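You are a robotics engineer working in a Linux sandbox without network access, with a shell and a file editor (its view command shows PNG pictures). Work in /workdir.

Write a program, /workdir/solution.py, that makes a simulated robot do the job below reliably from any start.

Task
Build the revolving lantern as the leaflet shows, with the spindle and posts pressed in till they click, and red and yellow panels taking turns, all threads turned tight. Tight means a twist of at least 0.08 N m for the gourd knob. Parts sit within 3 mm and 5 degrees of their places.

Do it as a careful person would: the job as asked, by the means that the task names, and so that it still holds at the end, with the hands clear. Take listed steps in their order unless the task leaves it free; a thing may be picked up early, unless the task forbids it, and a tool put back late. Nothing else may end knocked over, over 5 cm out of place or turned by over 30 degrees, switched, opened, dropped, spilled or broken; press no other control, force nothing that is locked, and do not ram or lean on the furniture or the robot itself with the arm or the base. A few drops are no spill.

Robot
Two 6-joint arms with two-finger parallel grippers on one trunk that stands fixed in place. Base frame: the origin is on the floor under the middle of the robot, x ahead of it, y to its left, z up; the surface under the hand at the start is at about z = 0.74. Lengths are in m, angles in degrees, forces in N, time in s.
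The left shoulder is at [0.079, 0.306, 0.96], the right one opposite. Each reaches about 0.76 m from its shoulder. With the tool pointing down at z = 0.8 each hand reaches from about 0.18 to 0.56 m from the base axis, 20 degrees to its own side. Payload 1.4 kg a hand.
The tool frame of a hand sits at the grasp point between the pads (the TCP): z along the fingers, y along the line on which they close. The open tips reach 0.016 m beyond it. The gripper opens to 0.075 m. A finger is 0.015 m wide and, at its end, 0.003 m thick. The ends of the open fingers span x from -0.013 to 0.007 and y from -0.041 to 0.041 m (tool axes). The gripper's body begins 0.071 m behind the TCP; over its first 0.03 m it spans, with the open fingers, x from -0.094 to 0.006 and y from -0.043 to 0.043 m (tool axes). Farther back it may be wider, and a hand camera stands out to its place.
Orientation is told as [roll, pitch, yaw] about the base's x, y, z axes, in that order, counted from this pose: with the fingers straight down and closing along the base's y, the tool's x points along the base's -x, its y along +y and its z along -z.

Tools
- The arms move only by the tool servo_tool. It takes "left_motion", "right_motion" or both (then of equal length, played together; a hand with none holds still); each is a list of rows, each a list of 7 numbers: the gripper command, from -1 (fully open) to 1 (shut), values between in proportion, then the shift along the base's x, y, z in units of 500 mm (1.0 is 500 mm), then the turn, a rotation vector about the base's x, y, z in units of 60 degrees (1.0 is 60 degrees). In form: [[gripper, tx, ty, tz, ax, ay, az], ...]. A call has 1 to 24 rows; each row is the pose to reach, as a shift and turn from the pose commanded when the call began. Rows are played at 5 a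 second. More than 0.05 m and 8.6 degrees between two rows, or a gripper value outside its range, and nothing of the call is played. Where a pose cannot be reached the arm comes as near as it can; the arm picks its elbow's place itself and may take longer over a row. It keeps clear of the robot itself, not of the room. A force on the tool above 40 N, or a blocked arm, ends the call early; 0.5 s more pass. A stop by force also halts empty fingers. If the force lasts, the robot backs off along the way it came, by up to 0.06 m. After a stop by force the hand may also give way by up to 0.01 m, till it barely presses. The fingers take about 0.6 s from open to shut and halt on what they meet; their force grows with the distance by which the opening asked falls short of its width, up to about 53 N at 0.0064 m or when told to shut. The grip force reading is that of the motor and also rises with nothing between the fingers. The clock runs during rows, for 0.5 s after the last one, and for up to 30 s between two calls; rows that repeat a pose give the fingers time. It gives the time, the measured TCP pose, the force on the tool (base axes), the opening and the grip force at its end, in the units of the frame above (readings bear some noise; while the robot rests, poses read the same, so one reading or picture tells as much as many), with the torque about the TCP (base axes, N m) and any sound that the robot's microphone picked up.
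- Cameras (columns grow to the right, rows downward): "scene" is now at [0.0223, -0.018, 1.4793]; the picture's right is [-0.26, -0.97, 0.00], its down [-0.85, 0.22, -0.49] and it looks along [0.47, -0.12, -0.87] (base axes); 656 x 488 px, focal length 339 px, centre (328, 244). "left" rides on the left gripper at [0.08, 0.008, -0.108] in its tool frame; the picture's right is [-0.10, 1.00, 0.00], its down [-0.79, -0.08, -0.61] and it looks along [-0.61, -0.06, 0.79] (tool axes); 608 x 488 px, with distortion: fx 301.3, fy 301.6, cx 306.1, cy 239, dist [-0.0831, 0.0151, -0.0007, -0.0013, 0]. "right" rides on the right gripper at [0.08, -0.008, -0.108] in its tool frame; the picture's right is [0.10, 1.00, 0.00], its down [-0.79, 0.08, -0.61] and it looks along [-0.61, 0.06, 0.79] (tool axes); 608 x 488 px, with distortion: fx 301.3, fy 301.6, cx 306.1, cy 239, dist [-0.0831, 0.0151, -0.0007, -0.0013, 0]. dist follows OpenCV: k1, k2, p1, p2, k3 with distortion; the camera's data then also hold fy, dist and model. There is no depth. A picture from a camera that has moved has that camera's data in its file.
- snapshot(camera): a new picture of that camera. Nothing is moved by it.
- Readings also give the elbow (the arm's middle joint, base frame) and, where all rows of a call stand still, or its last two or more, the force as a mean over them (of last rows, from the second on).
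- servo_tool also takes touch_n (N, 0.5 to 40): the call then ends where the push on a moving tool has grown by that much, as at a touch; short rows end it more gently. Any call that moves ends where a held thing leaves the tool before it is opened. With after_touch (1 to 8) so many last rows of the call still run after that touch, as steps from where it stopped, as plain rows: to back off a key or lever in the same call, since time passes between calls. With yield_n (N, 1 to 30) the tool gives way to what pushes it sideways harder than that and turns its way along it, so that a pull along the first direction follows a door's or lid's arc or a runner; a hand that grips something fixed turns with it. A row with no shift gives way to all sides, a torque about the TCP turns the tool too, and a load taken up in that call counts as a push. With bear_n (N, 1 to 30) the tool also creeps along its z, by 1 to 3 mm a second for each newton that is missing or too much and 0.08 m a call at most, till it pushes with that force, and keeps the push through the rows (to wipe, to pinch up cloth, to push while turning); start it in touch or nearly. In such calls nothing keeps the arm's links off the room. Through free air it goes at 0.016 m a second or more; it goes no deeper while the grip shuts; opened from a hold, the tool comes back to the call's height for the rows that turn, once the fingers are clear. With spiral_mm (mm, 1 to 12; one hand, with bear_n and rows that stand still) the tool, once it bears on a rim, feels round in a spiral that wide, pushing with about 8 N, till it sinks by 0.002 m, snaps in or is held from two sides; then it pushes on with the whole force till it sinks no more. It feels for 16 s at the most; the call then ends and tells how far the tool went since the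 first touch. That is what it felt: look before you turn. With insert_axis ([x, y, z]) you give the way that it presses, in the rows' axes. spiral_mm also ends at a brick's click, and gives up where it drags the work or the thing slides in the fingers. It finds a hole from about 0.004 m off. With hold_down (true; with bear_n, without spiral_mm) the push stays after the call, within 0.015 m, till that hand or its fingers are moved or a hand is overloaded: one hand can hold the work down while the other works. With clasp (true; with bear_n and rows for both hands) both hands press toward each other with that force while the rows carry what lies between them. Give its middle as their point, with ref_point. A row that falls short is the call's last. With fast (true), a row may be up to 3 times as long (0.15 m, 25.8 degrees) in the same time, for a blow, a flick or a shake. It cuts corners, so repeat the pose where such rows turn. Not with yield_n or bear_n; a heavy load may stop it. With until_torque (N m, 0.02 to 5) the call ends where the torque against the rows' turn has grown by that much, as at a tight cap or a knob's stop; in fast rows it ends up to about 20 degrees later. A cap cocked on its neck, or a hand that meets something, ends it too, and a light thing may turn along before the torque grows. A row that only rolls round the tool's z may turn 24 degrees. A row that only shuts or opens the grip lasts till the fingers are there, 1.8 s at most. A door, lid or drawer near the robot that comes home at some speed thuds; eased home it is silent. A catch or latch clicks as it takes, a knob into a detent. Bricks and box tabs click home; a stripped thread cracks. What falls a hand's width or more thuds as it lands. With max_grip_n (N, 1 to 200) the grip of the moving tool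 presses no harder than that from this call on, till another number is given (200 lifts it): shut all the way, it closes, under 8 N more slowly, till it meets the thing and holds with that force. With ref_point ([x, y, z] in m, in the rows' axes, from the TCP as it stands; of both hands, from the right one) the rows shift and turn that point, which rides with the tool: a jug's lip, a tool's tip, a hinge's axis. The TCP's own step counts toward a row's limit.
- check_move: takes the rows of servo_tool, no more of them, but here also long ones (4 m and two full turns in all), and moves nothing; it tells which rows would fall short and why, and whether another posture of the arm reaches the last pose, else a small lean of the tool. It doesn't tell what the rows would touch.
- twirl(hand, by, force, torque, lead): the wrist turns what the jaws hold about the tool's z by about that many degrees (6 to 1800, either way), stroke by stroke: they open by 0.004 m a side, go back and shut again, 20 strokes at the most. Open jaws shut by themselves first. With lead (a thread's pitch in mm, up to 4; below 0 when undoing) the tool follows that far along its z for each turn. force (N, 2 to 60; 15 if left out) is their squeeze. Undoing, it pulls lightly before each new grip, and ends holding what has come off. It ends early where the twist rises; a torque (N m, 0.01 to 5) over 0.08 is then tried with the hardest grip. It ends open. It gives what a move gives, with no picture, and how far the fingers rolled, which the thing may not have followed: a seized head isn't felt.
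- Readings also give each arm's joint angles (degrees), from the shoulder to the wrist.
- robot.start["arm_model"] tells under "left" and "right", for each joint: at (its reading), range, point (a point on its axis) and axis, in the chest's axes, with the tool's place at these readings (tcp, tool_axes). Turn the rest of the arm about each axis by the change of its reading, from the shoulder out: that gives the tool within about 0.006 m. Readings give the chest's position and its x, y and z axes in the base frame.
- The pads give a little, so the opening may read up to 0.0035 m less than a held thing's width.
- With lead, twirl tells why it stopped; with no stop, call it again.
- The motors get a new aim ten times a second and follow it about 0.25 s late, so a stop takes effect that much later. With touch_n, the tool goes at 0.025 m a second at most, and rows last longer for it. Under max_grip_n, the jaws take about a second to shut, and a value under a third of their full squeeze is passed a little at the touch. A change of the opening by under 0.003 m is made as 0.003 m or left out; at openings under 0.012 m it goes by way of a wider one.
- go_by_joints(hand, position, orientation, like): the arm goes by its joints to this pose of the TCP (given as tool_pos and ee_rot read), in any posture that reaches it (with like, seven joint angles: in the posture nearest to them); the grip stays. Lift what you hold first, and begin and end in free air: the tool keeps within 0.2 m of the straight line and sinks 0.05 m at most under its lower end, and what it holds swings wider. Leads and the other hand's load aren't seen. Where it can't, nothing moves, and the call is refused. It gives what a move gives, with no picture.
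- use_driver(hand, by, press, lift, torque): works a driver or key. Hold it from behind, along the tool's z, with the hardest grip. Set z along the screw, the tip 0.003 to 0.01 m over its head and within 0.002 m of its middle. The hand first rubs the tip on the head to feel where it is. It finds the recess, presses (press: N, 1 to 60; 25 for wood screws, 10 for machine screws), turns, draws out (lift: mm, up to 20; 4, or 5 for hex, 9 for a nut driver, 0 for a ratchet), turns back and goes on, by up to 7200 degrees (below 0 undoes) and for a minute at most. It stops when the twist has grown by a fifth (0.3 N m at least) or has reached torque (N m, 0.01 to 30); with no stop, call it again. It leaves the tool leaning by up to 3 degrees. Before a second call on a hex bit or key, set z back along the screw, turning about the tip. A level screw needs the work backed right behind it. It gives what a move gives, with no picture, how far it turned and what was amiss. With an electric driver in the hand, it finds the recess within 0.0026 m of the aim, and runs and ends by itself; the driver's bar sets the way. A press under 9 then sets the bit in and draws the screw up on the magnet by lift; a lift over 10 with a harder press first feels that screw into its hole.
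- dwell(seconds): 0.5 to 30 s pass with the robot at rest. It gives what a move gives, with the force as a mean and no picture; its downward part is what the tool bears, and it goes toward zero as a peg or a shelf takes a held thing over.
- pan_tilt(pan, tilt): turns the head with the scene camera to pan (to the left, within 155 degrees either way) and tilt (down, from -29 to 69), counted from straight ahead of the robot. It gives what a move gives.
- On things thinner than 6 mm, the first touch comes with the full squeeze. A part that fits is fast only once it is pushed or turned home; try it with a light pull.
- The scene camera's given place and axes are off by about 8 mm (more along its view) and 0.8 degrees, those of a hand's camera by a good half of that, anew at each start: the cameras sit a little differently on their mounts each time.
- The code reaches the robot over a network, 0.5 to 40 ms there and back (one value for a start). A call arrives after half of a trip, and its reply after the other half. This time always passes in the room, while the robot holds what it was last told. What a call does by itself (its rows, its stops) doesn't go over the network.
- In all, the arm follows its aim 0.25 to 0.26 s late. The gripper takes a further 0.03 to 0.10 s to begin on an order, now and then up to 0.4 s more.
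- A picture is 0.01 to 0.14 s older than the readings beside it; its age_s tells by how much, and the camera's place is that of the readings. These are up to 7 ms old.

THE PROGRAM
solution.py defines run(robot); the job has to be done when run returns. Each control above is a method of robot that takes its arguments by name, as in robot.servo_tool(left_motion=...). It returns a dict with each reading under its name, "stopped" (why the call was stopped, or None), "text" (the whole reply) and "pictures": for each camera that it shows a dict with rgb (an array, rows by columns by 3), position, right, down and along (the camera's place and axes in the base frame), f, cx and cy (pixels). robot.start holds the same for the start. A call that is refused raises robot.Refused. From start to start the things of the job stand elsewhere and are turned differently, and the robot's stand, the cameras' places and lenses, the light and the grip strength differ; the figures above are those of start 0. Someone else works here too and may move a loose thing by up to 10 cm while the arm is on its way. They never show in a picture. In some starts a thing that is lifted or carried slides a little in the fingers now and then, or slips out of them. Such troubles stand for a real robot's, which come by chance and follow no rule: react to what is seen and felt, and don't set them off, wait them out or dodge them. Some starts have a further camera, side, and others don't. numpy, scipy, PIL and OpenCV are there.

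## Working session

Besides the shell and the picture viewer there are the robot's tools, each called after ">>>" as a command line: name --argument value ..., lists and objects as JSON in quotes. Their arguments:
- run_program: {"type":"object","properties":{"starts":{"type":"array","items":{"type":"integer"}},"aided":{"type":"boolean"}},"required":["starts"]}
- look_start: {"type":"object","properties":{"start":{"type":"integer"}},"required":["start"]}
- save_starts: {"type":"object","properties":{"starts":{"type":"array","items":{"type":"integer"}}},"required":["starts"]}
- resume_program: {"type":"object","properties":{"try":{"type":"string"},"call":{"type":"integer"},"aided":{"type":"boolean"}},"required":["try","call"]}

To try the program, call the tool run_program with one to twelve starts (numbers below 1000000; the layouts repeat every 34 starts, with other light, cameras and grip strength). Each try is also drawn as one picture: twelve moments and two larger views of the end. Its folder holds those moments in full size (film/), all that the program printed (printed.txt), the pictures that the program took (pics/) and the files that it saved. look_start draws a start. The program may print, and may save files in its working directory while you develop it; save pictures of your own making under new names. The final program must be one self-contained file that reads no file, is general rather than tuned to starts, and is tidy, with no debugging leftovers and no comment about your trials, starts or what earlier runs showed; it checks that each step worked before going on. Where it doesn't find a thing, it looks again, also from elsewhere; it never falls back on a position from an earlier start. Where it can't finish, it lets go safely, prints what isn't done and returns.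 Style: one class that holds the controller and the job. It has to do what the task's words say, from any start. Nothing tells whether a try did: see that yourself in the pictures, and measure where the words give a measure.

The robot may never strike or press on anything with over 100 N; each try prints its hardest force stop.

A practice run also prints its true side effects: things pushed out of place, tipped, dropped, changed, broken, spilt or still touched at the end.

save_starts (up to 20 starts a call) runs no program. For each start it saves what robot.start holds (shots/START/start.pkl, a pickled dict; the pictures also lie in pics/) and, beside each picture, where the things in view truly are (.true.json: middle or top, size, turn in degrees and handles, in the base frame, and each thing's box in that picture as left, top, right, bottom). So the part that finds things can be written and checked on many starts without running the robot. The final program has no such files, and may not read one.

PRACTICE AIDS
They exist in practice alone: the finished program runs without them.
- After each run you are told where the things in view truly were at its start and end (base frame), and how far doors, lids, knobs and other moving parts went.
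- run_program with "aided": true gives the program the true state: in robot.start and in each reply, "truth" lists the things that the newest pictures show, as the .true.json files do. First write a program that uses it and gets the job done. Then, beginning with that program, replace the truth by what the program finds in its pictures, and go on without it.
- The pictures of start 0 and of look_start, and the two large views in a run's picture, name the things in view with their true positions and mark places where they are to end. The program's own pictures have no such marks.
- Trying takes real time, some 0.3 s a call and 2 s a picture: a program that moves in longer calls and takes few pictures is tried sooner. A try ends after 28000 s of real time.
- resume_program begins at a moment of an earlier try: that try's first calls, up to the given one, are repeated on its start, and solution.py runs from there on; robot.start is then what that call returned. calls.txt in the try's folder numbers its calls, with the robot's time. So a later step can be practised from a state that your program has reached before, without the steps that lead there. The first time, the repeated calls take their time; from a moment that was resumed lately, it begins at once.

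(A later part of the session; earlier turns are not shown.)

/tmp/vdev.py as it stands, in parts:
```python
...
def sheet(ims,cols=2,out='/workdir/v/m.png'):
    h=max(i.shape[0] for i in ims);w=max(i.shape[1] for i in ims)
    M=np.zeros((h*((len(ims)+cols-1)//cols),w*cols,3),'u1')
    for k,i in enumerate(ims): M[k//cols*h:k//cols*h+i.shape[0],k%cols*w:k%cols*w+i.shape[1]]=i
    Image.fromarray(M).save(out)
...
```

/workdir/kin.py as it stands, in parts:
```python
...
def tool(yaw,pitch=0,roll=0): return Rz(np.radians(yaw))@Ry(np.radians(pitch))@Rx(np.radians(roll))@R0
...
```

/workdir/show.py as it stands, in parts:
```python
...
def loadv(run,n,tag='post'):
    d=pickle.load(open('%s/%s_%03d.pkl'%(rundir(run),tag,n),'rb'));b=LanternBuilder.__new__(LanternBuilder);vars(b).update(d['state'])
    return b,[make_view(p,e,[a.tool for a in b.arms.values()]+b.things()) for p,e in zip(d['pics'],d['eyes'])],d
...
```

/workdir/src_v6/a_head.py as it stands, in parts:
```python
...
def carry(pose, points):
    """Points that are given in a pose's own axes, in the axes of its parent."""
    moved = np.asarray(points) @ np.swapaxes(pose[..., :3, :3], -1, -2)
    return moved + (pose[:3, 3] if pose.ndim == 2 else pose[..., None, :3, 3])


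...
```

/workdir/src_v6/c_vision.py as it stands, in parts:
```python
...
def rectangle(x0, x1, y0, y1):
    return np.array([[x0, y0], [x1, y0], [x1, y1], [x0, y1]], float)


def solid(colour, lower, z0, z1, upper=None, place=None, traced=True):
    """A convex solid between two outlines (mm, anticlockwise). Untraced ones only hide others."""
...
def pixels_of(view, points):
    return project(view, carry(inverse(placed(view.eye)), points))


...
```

View /workdir/v/m.png

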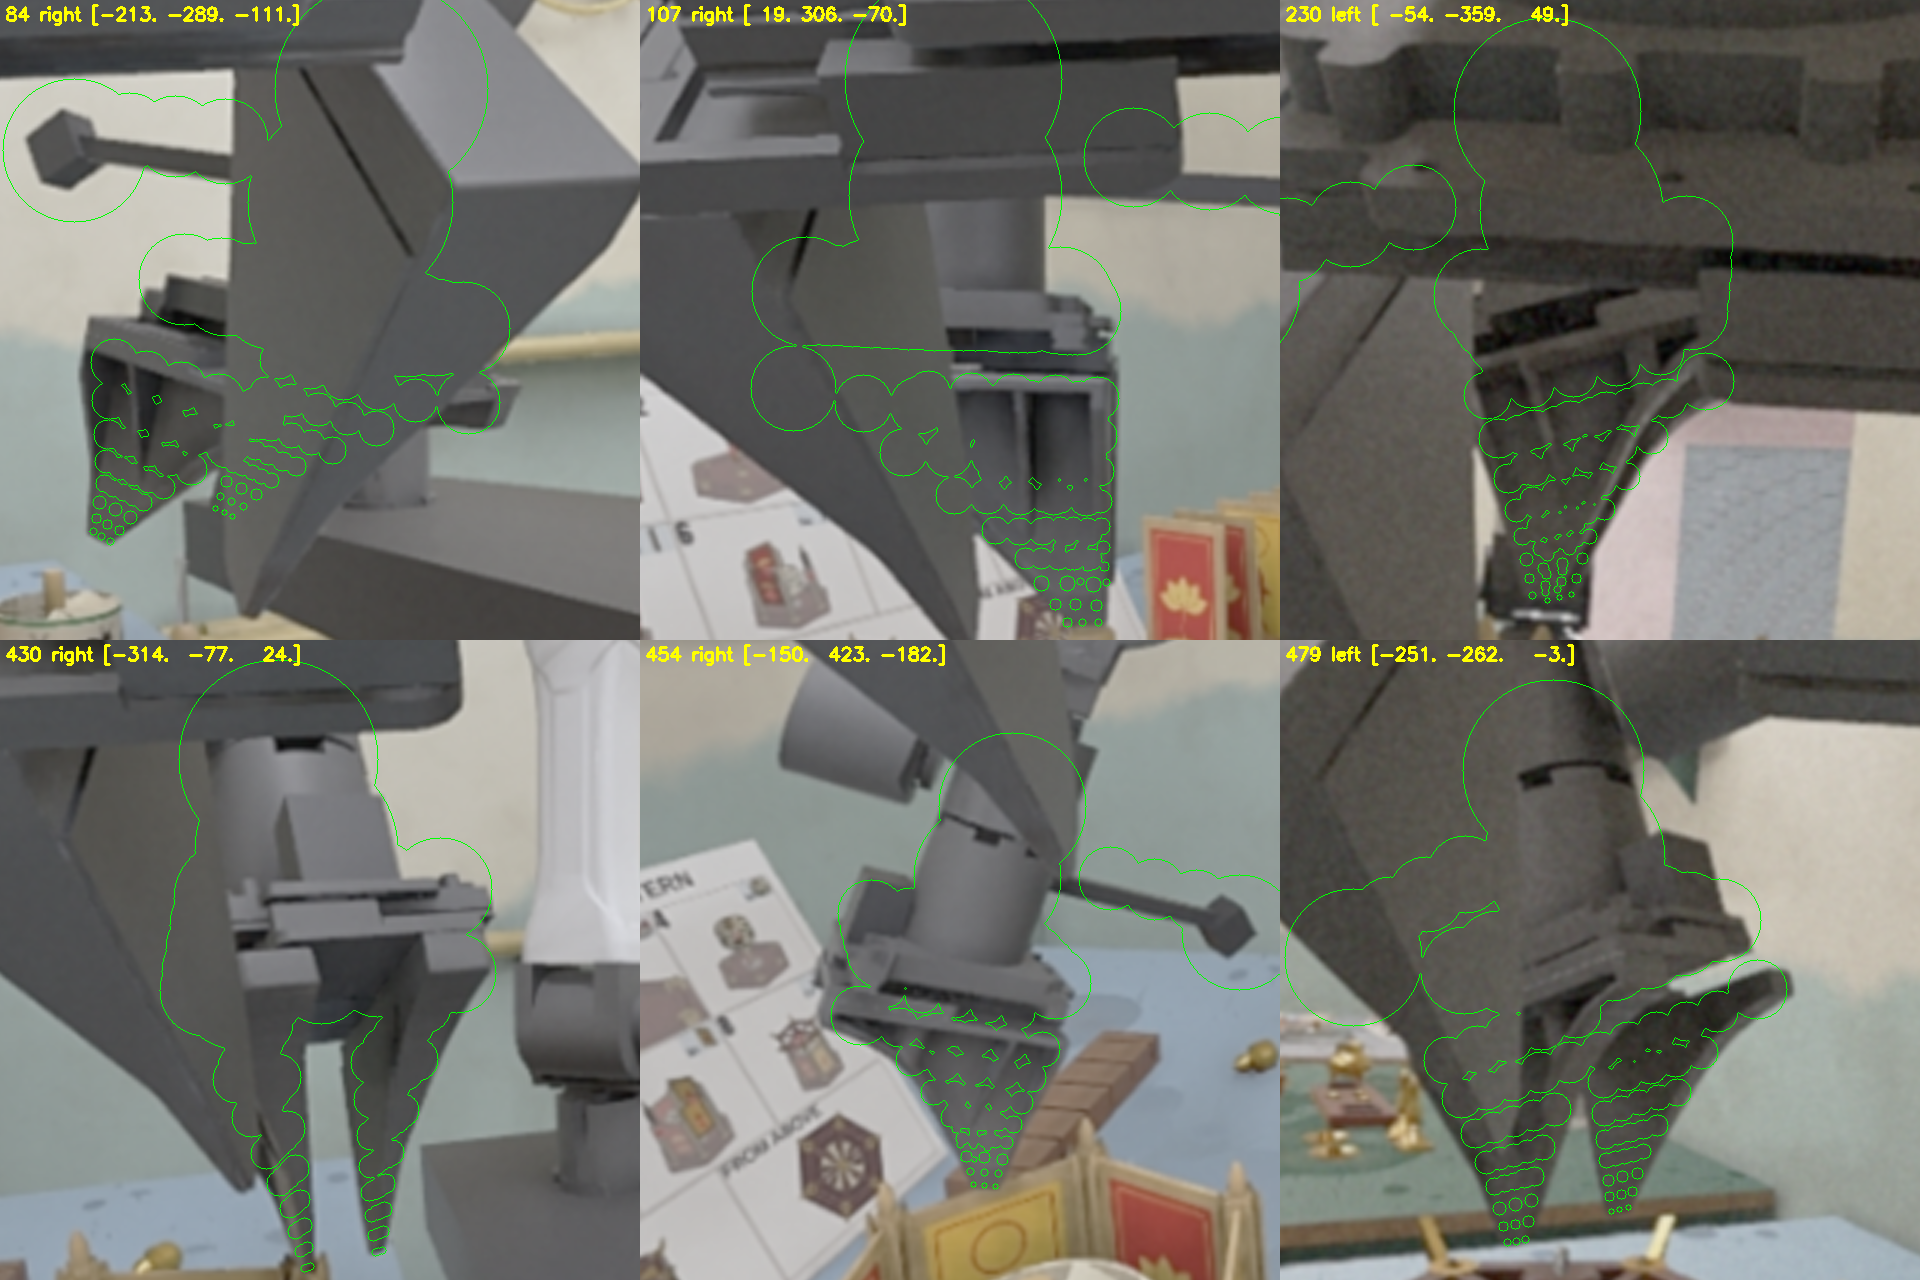

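```bash
cd /workdir; grep -n -A8 "def hand_balls" src_v1/e_arm.py; cat > t82.py <<'E'
from show import *
run=sys.argv[1];ims=[]
for n,h in eval(sys.argv[2]):
    b,vs,d=loadv(run,n);a=b.arms[h];v=[v for v in vs if v.eye is not a.eye][0]
    s=5;im=cv2.resize((255*(v.rgb/255)**.55).astype('u1'),None,fx=s,fy=s,interpolation=cv2.INTER_CUBIC)
    g=a.width/2/MM
    for side,col in((1,(0,255,0)),(-1,(255,0,255))):
        S=solid('finger',rectangle(-93,7,*sorted([side*(g+5.2),side*(g+22.1)])),-62,-52)
        q=((pixels_of(v,carry(a.tool.pose,S.corners))+.5)*s).astype(int)
        for i,j in S.edges: cv2.line(im,tuple(q[i]),tuple(q[j]),col,1)
    S=solid('finger',rectangle(-94,6,-43,43),-101,-71);q=((pixels_of(v,carry(a.tool.pose,S.corners))+.5)*s).astype(int)
    for i,j in S.edges: cv2.line(im,tuple(q[i]),tuple(q[j]),(0,255,255),1)
    x,y=(pixels_of(v,carry(a.tool.pose,[-.044,0,-.05]))*s).astype(int)
    im=np.ascontiguousarray(im[max(y-320,0):y+320,max(x-400,0):x+400][::-1,::-1]);ims.append(im)
sheet(ims,2)
E
python3 t82.py 032_start374 "[(430,'right'),(479,'left'),(373,'right'),(299,'left')]"
```

```text
102:def hand_balls(opening):
103-    """Balls (x, y, z, radius) that fill the hand, in the tool's axes."""
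104-    balls = []
105-    for z in (14, 8, 1, -7, -16, -27, -40, -54):
106-        x0, x1, y0, y1 = (np.interp(z, FINGER[:, 0], column) for column in FINGER.T[1:])
107-        radius = (y1 - y0) / 2
108-        balls += [(x, side * (opening / 2 / MM + y0 + radius), z, radius) for side in (1, -1)
109-                  for x in np.linspace(x0 + radius, x1 - radius, 3 if z > -5 else 5)]
110-    return np.r_[np.array(balls) * MM, HAND_BALLS]
```

View /workdir/v/m.png

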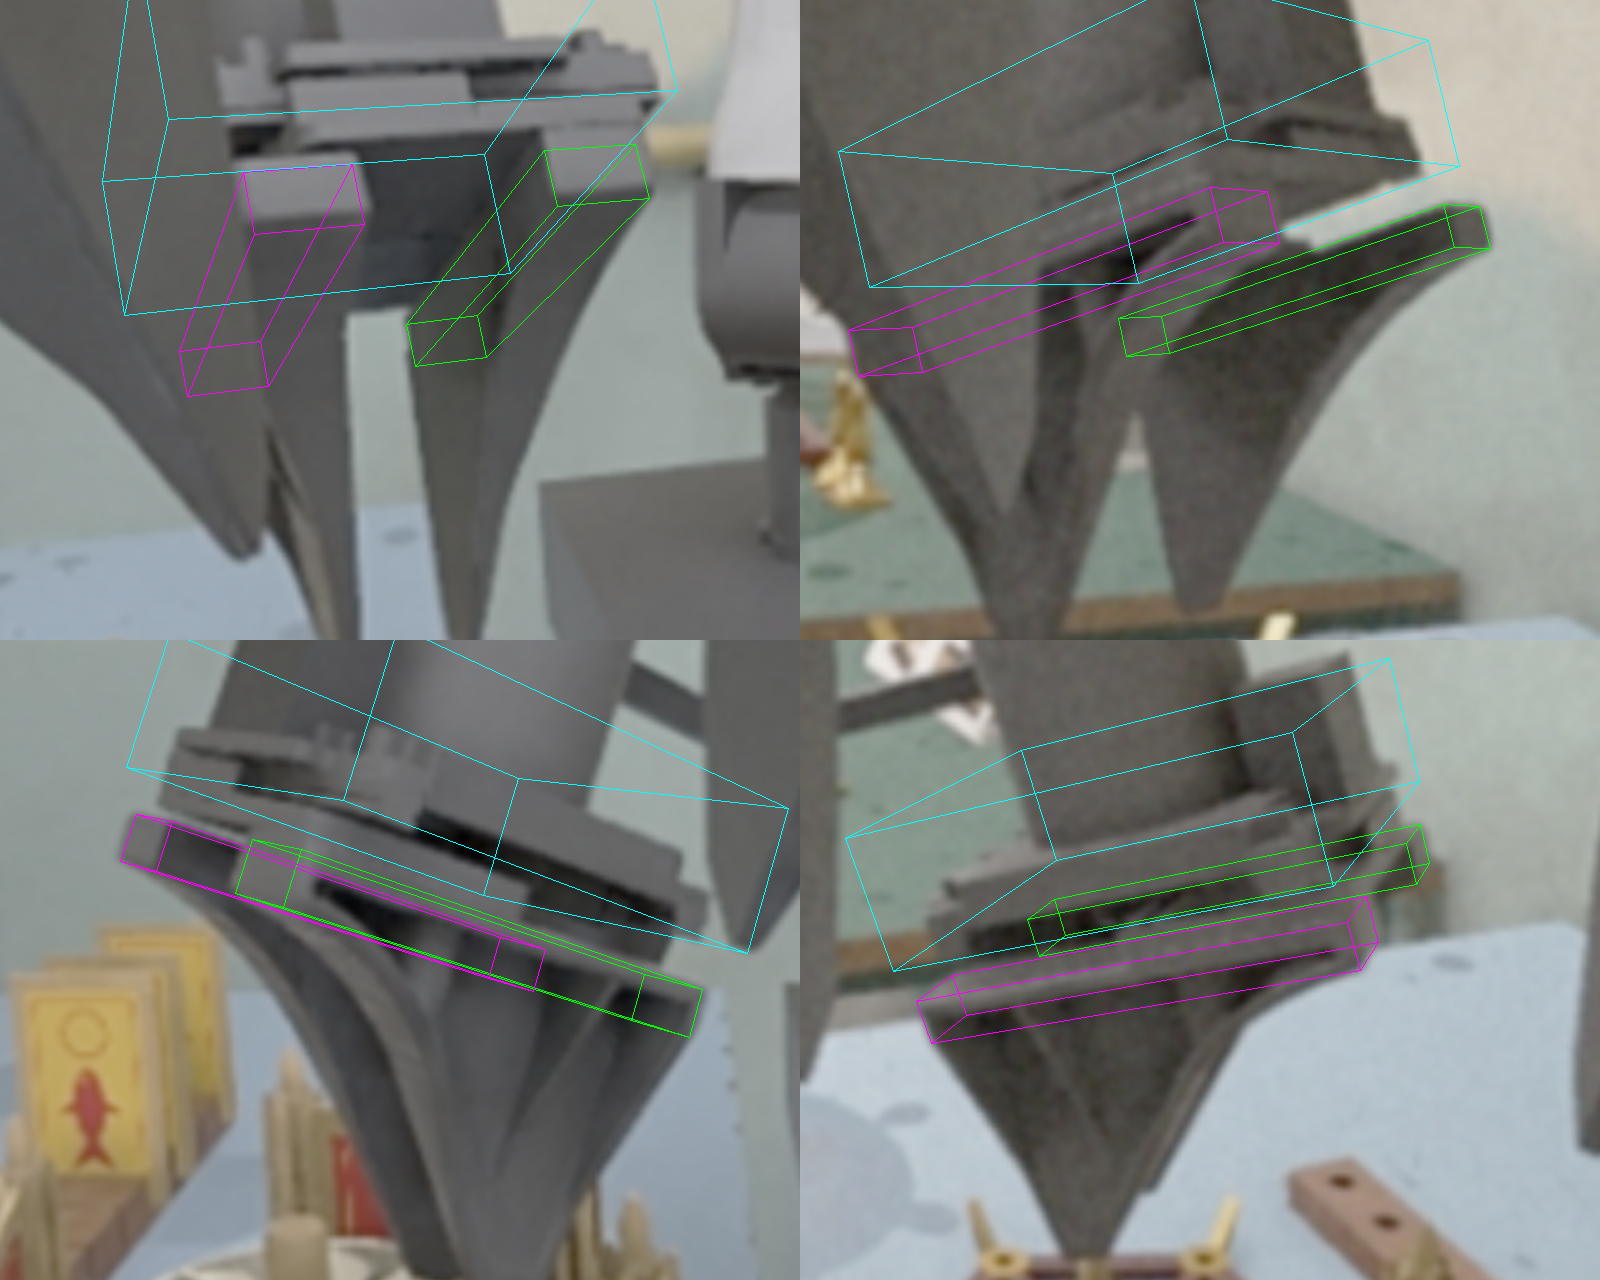

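```bash
cd /workdir; grep -h "SLID" runs/032*/log.txt | awk '{print}' | python3 -c "
import sys,re
for l in sys.stdin:
    v=[float(x) for x in re.findall(r'-?\d+\.\d*',l.split('[')[1])]
    if abs(v[4])>1.5 or abs(v[0])+abs(v[2])>4: print(l.strip())
"; grep -m2 "out of reach" runs/032_start382/log.txt | cut -c100-600; grep "#524 \|#529 " runs/032_start382/log.txt | cut -c100-600; grep -c "out of reach" runs/03[12]*/log.txt | grep -v ":0"; grep "PLAN crown" runs/032_start382/log.txt; python3 show.py 032_start382 "[470,478]" "s=1,cols=3"
```

```text
SLID post 4 [1.18 0.   3.98 0.   0.   0.  ]
SLID post 5 [ 4.77  0.    5.68  0.   -1.18  0.  ]
SLID panel 6 [4.83 0.   6.98 0.   0.   0.  ]
SLID panel 6 [ 1.91  0.   -0.81  0.   -6.62  0.  ]
SLID crown [ 5.41  0.    6.13  0.   -7.07  0.  ]
SLID panel 5 [ 3.7   0.    3.67  0.   -1.09  0.  ]
SLID post 4 [1.35 0.   3.48 0.   0.   0.  ]
SLID panel 3 [ 6.23  0.    3.59 -0.   -0.   -0.  ]
SLID crown [ 2.42  0.    7.14  0.   -3.6   0.  ]
SLID crown [  2.6    0.     4.53   0.   -20.25   0.  ]
 0.4] M[0.07, -0.07, -0.09] w28.5  {'left hand out of reach, approached as far as the arm can': 'row 3 (row 3: joint 4 at its end (1 is at the shoulder); short by 0.003 m and 6.0 degrees)'}
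, -0.6] M[0.06, -0.01, -0.1] w28.5  {'left hand out of reach, approached as far as the arm can': 'row 1 (row 1: joint 4 at its end (1 is at the shoulder); short by 0.004 m and 5.0 degrees)'}
1.4] M[-0.14, 0.39, -0.22] w28.5  {'left hand out of reach, approached as far as the arm can': 'row 1 (row 1: joint 4 at its end (1 is at the shoulder); short by 0.015 m and 0.0 degrees)'}
-7.2, 14.8] M[-0.31, 0.25, 0.05] w28.8  {'left hand out of reach, approached as far as the arm can': 'row 1 (row 1: joint 4 at its end (1 is at the shoulder); short by 0.013 m and 2.0 degrees)'}
runs/032_start382/log.txt:51
PLAN crown 1 0.1s cost 1.4 left [259.21 242.65 767.66  -6.18  -8.7  -70.63] [318.56 -50.12 927.62  -5.43  -9.12 -61.65]
```

View /workdir/v/m.png

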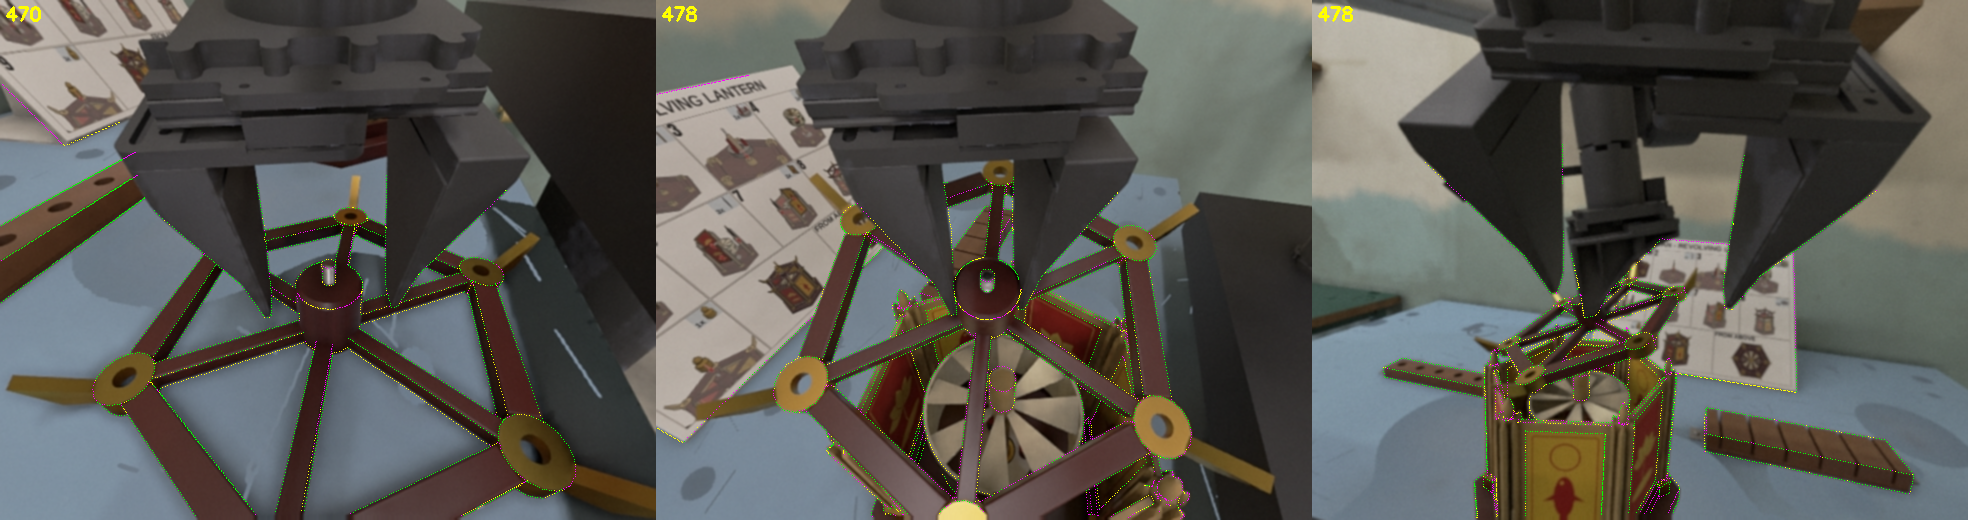

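```bash
cd /workdir; grep -B22 -A8 -m1 "TROUBLE" runs/032_start374/log.txt | cut -c1-200; echo; grep -B12 -A8 -m1 "TROUBLE the panel" runs/032_start381/log.txt | cut -c1-200
```

```text
  #379 t406.4  r 1rows g22 d[-0.3  0.7 -3.6] r[0.3 0.2 0.1] -> [ 508.3 -409.8  866.3] F[0.1, 0.6, 1.3] M[0.0, 0.03, 0.02] w22.2  
  #380 t407.4  r 1rows g0 d[0. 0. 0.] r[0. 0. 0.] -> [ 508.1 -409.1  865. ] F[0.8, -0.9, 0.5] M[0.0, 0.06, 0.03] w2.1  
  #381 t408.7  r 4rows g0 d[-0.   1.1 38.7] r[-0.  -0.1 -0. ] -> [ 506.1 -408.5  898. ] F[0.9, -0.5, -1.0] M[-0.04, 0.0, 0.0] w2.1  
  #382 t410.0  l 3rows g75 d[ 12.5  39.2 -24.3] r[-0.4  0.1 -2.3] -> [ 253.9  203.5 1008.8] F[0.1, -0.6, 0.5] M[-0.01, 0.0, 0.04] w74.7  
  #383 t413.9  r 16rows g0 d[-180.2  435.1  143.4] r[  3.8   0.2 -15. ] -> [ 327.5   28.4 1045.4] F[-2.2, -5.1, -2.9] M[0.06, -0.02, 0.01] w2.1  
LOOK #385 right 1.25s tool[-0.8  -0.02 -0.91 -0.03 -0.17 -0.03] grip[-0.58 -0.03  0.21  0.14 -0.08  0.06] all 0.84 base:0.83/262(0.6) crown:0.86/180(0.9) postrack:0.99/366(0.5) panelrack:0.89/124(0.1)
  #386 t415.9  r 1rows g0 d[ -1.5  -0.8 -12.6] r[ 0.   0.2 -0.3] -> [ 327.7   27.2 1029.5] F[0.3, 0.2, -1.5] M[-0.01, -0.05, 0.04] w2.1  
  #387 t416.6  r 1rows g0 d[-1.8 -0.5  1.6] r[ 0.4 -0.1 -0. ] -> [ 325.8   27.  1033.3] F[1.9, 1.3, 0.8] M[-0.02, -0.03, 0.05] w2.1  
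  #388 t417.4  r 1rows g0 d[-0.4 -0.2 -7.4] r[-0.1  0.  -0.1] -> [ 325.1   26.5 1025.9] F[-0.1, 2.1, 1.3] M[-0.03, 0.07, 0.03] w2.1  
LOOK #390 right 1.43s tool[ 0.71 -0.14  0.46  0.01  0.03 -0.08] grip[-0.33 -0.02  0.31 -0.01  0.15  0.04] all 0.83 base:0.84/276(0.1) crown:0.86/263(0.4) postrack:0.99/372(0.5) panelrack:0.86/110(0.5)
  #391 t419.6  r 1rows g0 d[ 0.3  0.5 -3.4] r[ 0.  -0.2 -0.2] -> [ 324.9   27.2 1022.5] F[0.7, 1.3, 0.0] M[-0.04, 0.04, -0.03] w2.1  
  #392 t420.4  r 1rows g0 d[ 0.4 -0.2 -0.1] r[0.  0.  0.3] -> [ 324.9   27.2 1022.5] F[1.2, 1.3, 0.1] M[-0.03, 0.02, 0.01] w2.1  
  #393 t421.1  r 1rows g0 d[ 0.4 -0.2 -0.1] r[0.  0.  0.3] -> [ 326.2   27.6 1021.5] F[0.0, 0.8, 0.6] M[0.0, 0.01, -0.02] w2.1  
  #394 t421.9  r 1rows g0 d[-0.6 -0.5  0.7] r[-0.1 -0.  -0.1] -> [ 325.7   26.8 1021.7] F[0.7, 1.2, 1.0] M[0.01, -0.01, -0.03] w2.1  
  #395 t423.2  r 4rows g0 d[ -0.3   0.4 -12.4] r[-0.1 -0.  -0.1] -> [ 324.4   26.9 1010.4] F[1.6, 1.9, 1.0] M[-0.03, -0.01, -0.02] w2.1  
rel panel 3 [ -0.42  -0.14 119.94   0.22  -0.15   0.13] seen 0.89
  #396 t425.5  r 9rows g0 d[  -1.5    2.1 -123.4] r[-0.  -0.1  0. ] -> [323.5  29.1 891.7] F[0.4, 0.1, 0.8] M[-0.02, 0.05, -0.02] w2.1  
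rel panel 3 [ 0.28  0.92  1.51  0.61 -0.33  0.09] seen 0.89
  #397 t426.5  r 1rows g22 d[0. 0. 0.] r[0. 0. 0.] -> [323.7  28.6 890.6] F[0.1, 0.1, 0.6] M[-0.04, 0.0, 0.01] w22.2  
  #398 t427.4  r 2rows g22 d[ 0.3 -1.4 44.7] r[ 0.6 -0.5  0. ] -> [324.   26.7 932.1] F[1.7, 3.4, 0.1] M[0.02, -0.02, -0.02] w22.2  
LOOK #400 right 0.52s tool[ 0.11 -0.09  0.12  0.04  0.1  -0.1 ]  all 0.82 base:0.80/223(0.2) crown:0.89/601(0.1) postrack:0.99/378(0.3) panelrack:0.78/63(1.8) panel3:0.68/152(2.7)
released panel 3 [ 1.16 -1.57 -1.73  0.59  0.52 -0.97] seen 0.68
TROUBLE the panel 3 does not seem to sit right ['mount']
=== MARK trouble call 400 t 427.4
  #401 t432.1  r 18rows g22 d[-140.2 -576.1   75.8] r[  4.8  22.6 -29.8] -> [ 183.3 -548.3 1007.2] F[0.6, -1.6, 0.3] M[0.04, 0.03, 0.03] w22.2  
  #402 t433.9  l 5rows g75 d[  98.7 -105.1  -64.9] r[13.3  5.4 21.3] -> [351.5  99.6 943.9] F[-0.3, 1.0, -0.7] M[-0.03, 0.0, -0.04] w74.7  
LOOK #403 left 0.29s tool[-0.08  0.22 -0.36 -0.    0.06 -0.06]  all 0.88 base:0.89/323(1.1) crown:0.84/90(0.6) postrack:0.99/270(1.0) panelrack:0.89/18(1.9) panel3:0.92/162(1.7)
=== MARK panel 3 call 403 t 433.9
PLAN panel 6 1 0.0s cost 1.7 right [ 512.88 -512.54  859.12   -1.79  -25.03    1.01] [235.86 -76.86 883.23  22.87 -17.52 103.41]
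PLAN panel 6 1 0.0s cost 1.7 right [ 512.88 -512.54  859.12   -1.79  -25.03    1.01] [235.86 -76.86 883.23  22.87 -17.52 103.41]
  #404 t436.6  r 9rows g22 d[ 320.1   16.2 -100.4] r[ -7.8 -12.9  46. ] -> [ 501.9 -534.9  907.3] F[-1.3, 0.2, -0.7] M[-0.02, 0.01, 0.0] w22.2  

  #442 t469.7  r 1rows g0 d[ 1.   0.8 -2.1] r[ 0.3 -0.3 -0.2] -> [ 269.5   -6.4 1012.9] F[0.4, 0.3, 1.2] M[0.0, 0.0, -0.02] w2.1  
  #443 t470.5  r 1rows g0 d[ 0.6 -0.6 -0.5] r[ 0.1 -0.1 -0.2] -> [ 269.9   -6.3 1011.5] F[0.4, 1.5, 0.3] M[-0.02, 0.07, 0.0] w2.1  
  #444 t471.2  r 1rows g0 d[ 0.3 -0.7  0.6] r[-0.1  0.   0.1] -> [ 270.3   -6.7 1011.9] F[1.0, 1.0, -1.1] M[-0.04, 0.02, 0.03] w2.1  
  #445 t471.9  r 1rows g0 d[-0.  -0.4  0.3] r[-0.1  0.   0.1] -> [ 270.1   -7.8 1012.2] F[-0.9, -1.0, -1.1] M[0.01, 0.02, -0.05] w2.1  
  #446 t473.3  r 4rows g0 d[ -0.    0.7 -13. ] r[ 0.  -0.1  0.1] -> [ 270.2   -7.  1001.5] F[0.3, 0.3, 0.3] M[-0.03, 0.03, -0.01] w2.1  
rel panel 4 [ -0.14  -0.46 121.24  -0.16   0.07   0.05] seen 0.89
  #447 t475.6  r 9rows g0 d[  -1.4    1.9 -123.9] r[ 0.1 -0.1  0.1] -> [268.5  -4.5 880.4] F[-0.7, -1.1, 3.5] M[0.06, -0.05, 0.04] w2.1  
rel panel 4 [ 0.    0.55  0.99 -0.1   0.11  0.03] seen 0.89
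  #448 t476.5  r 1rows g22 d[0. 0. 0.] r[0. 0. 0.] -> [268.5  -4.7 879.5] F[0.6, 0.5, -0.1] M[0.01, -0.01, 0.01] w22.0  
  #449 t477.5  r 2rows g22 d[ 0.2 -0.2 44.3] r[-0.2 -0.1  0.1] -> [269.2  -4.9 918.7] F[-0.2, -1.2, -2.2] M[0.07, -0.01, -0.01] w22.0  
LOOK #451 right 0.63s tool[-0.1  -0.25  0.17  0.   -0.02  0.07]  all 0.72 base:0.68/269(0.4) crown:0.84/625(1.3) postrack:0.98/104(1.1) panel4:0.70/165(3.6)
released panel 4 [-0.47 -2.54 -2.73  1.42 -1.01  0.05] seen 0.70
TROUBLE the panel 4 does not seem to sit right ['mount']
=== MARK trouble call 451 t 477.5
  #452 t481.9  r 16rows g22 d[ -64.3 -514.5   81. ] r[  0.4  17.6 -87.2] -> [ 204.4 -519.  1003. ] F[-0.2, -0.1, -0.3] M[-0.02, -0.02, -0.02] w22.0  
  #453 t483.4  l 4rows g75 d[ 39.5 -79.2 -68. ] r[9.1 7.4 8.5] -> [279.5  85.2 948.3] F[-1.5, 1.8, 0.3] M[0.04, 0.03, 0.03] w74.5  
LOOK #454 left 0.30s tool[-0.09  0.08 -0.19 -0.03 -0.01  0.01]  all 0.81 base:0.72/303(0.6) postrack:0.99/196(0.7) panel4:0.87/135(1.5)
=== MARK panel 4 call 454 t 483.4
PLAN crown 1 0.1s cost 0.5 left [264.7  250.07 767.67  -5.5   -8.98 -62.8 ] [318.89 -48.83 927.59  -4.13  -9.49 -46.67]
  #455 t485.5  l 6rows g56 d[ -21.4  152.2 -129.4] r[18.5  7.5 -1.8] -> [258.5 236.8 820.4] F[-2.3, 0.8, 1.1] M[0.0, 0.05, -0.04] w55.6  
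LOOK #456 left 0.32s tool[-0.67  0.82  0.12 -0.17 -0.27  0.02]  all 0.87 base:0.66/41(0.9) crown:0.85/1109(1.0) postrack:1.00/170(1.3)
```

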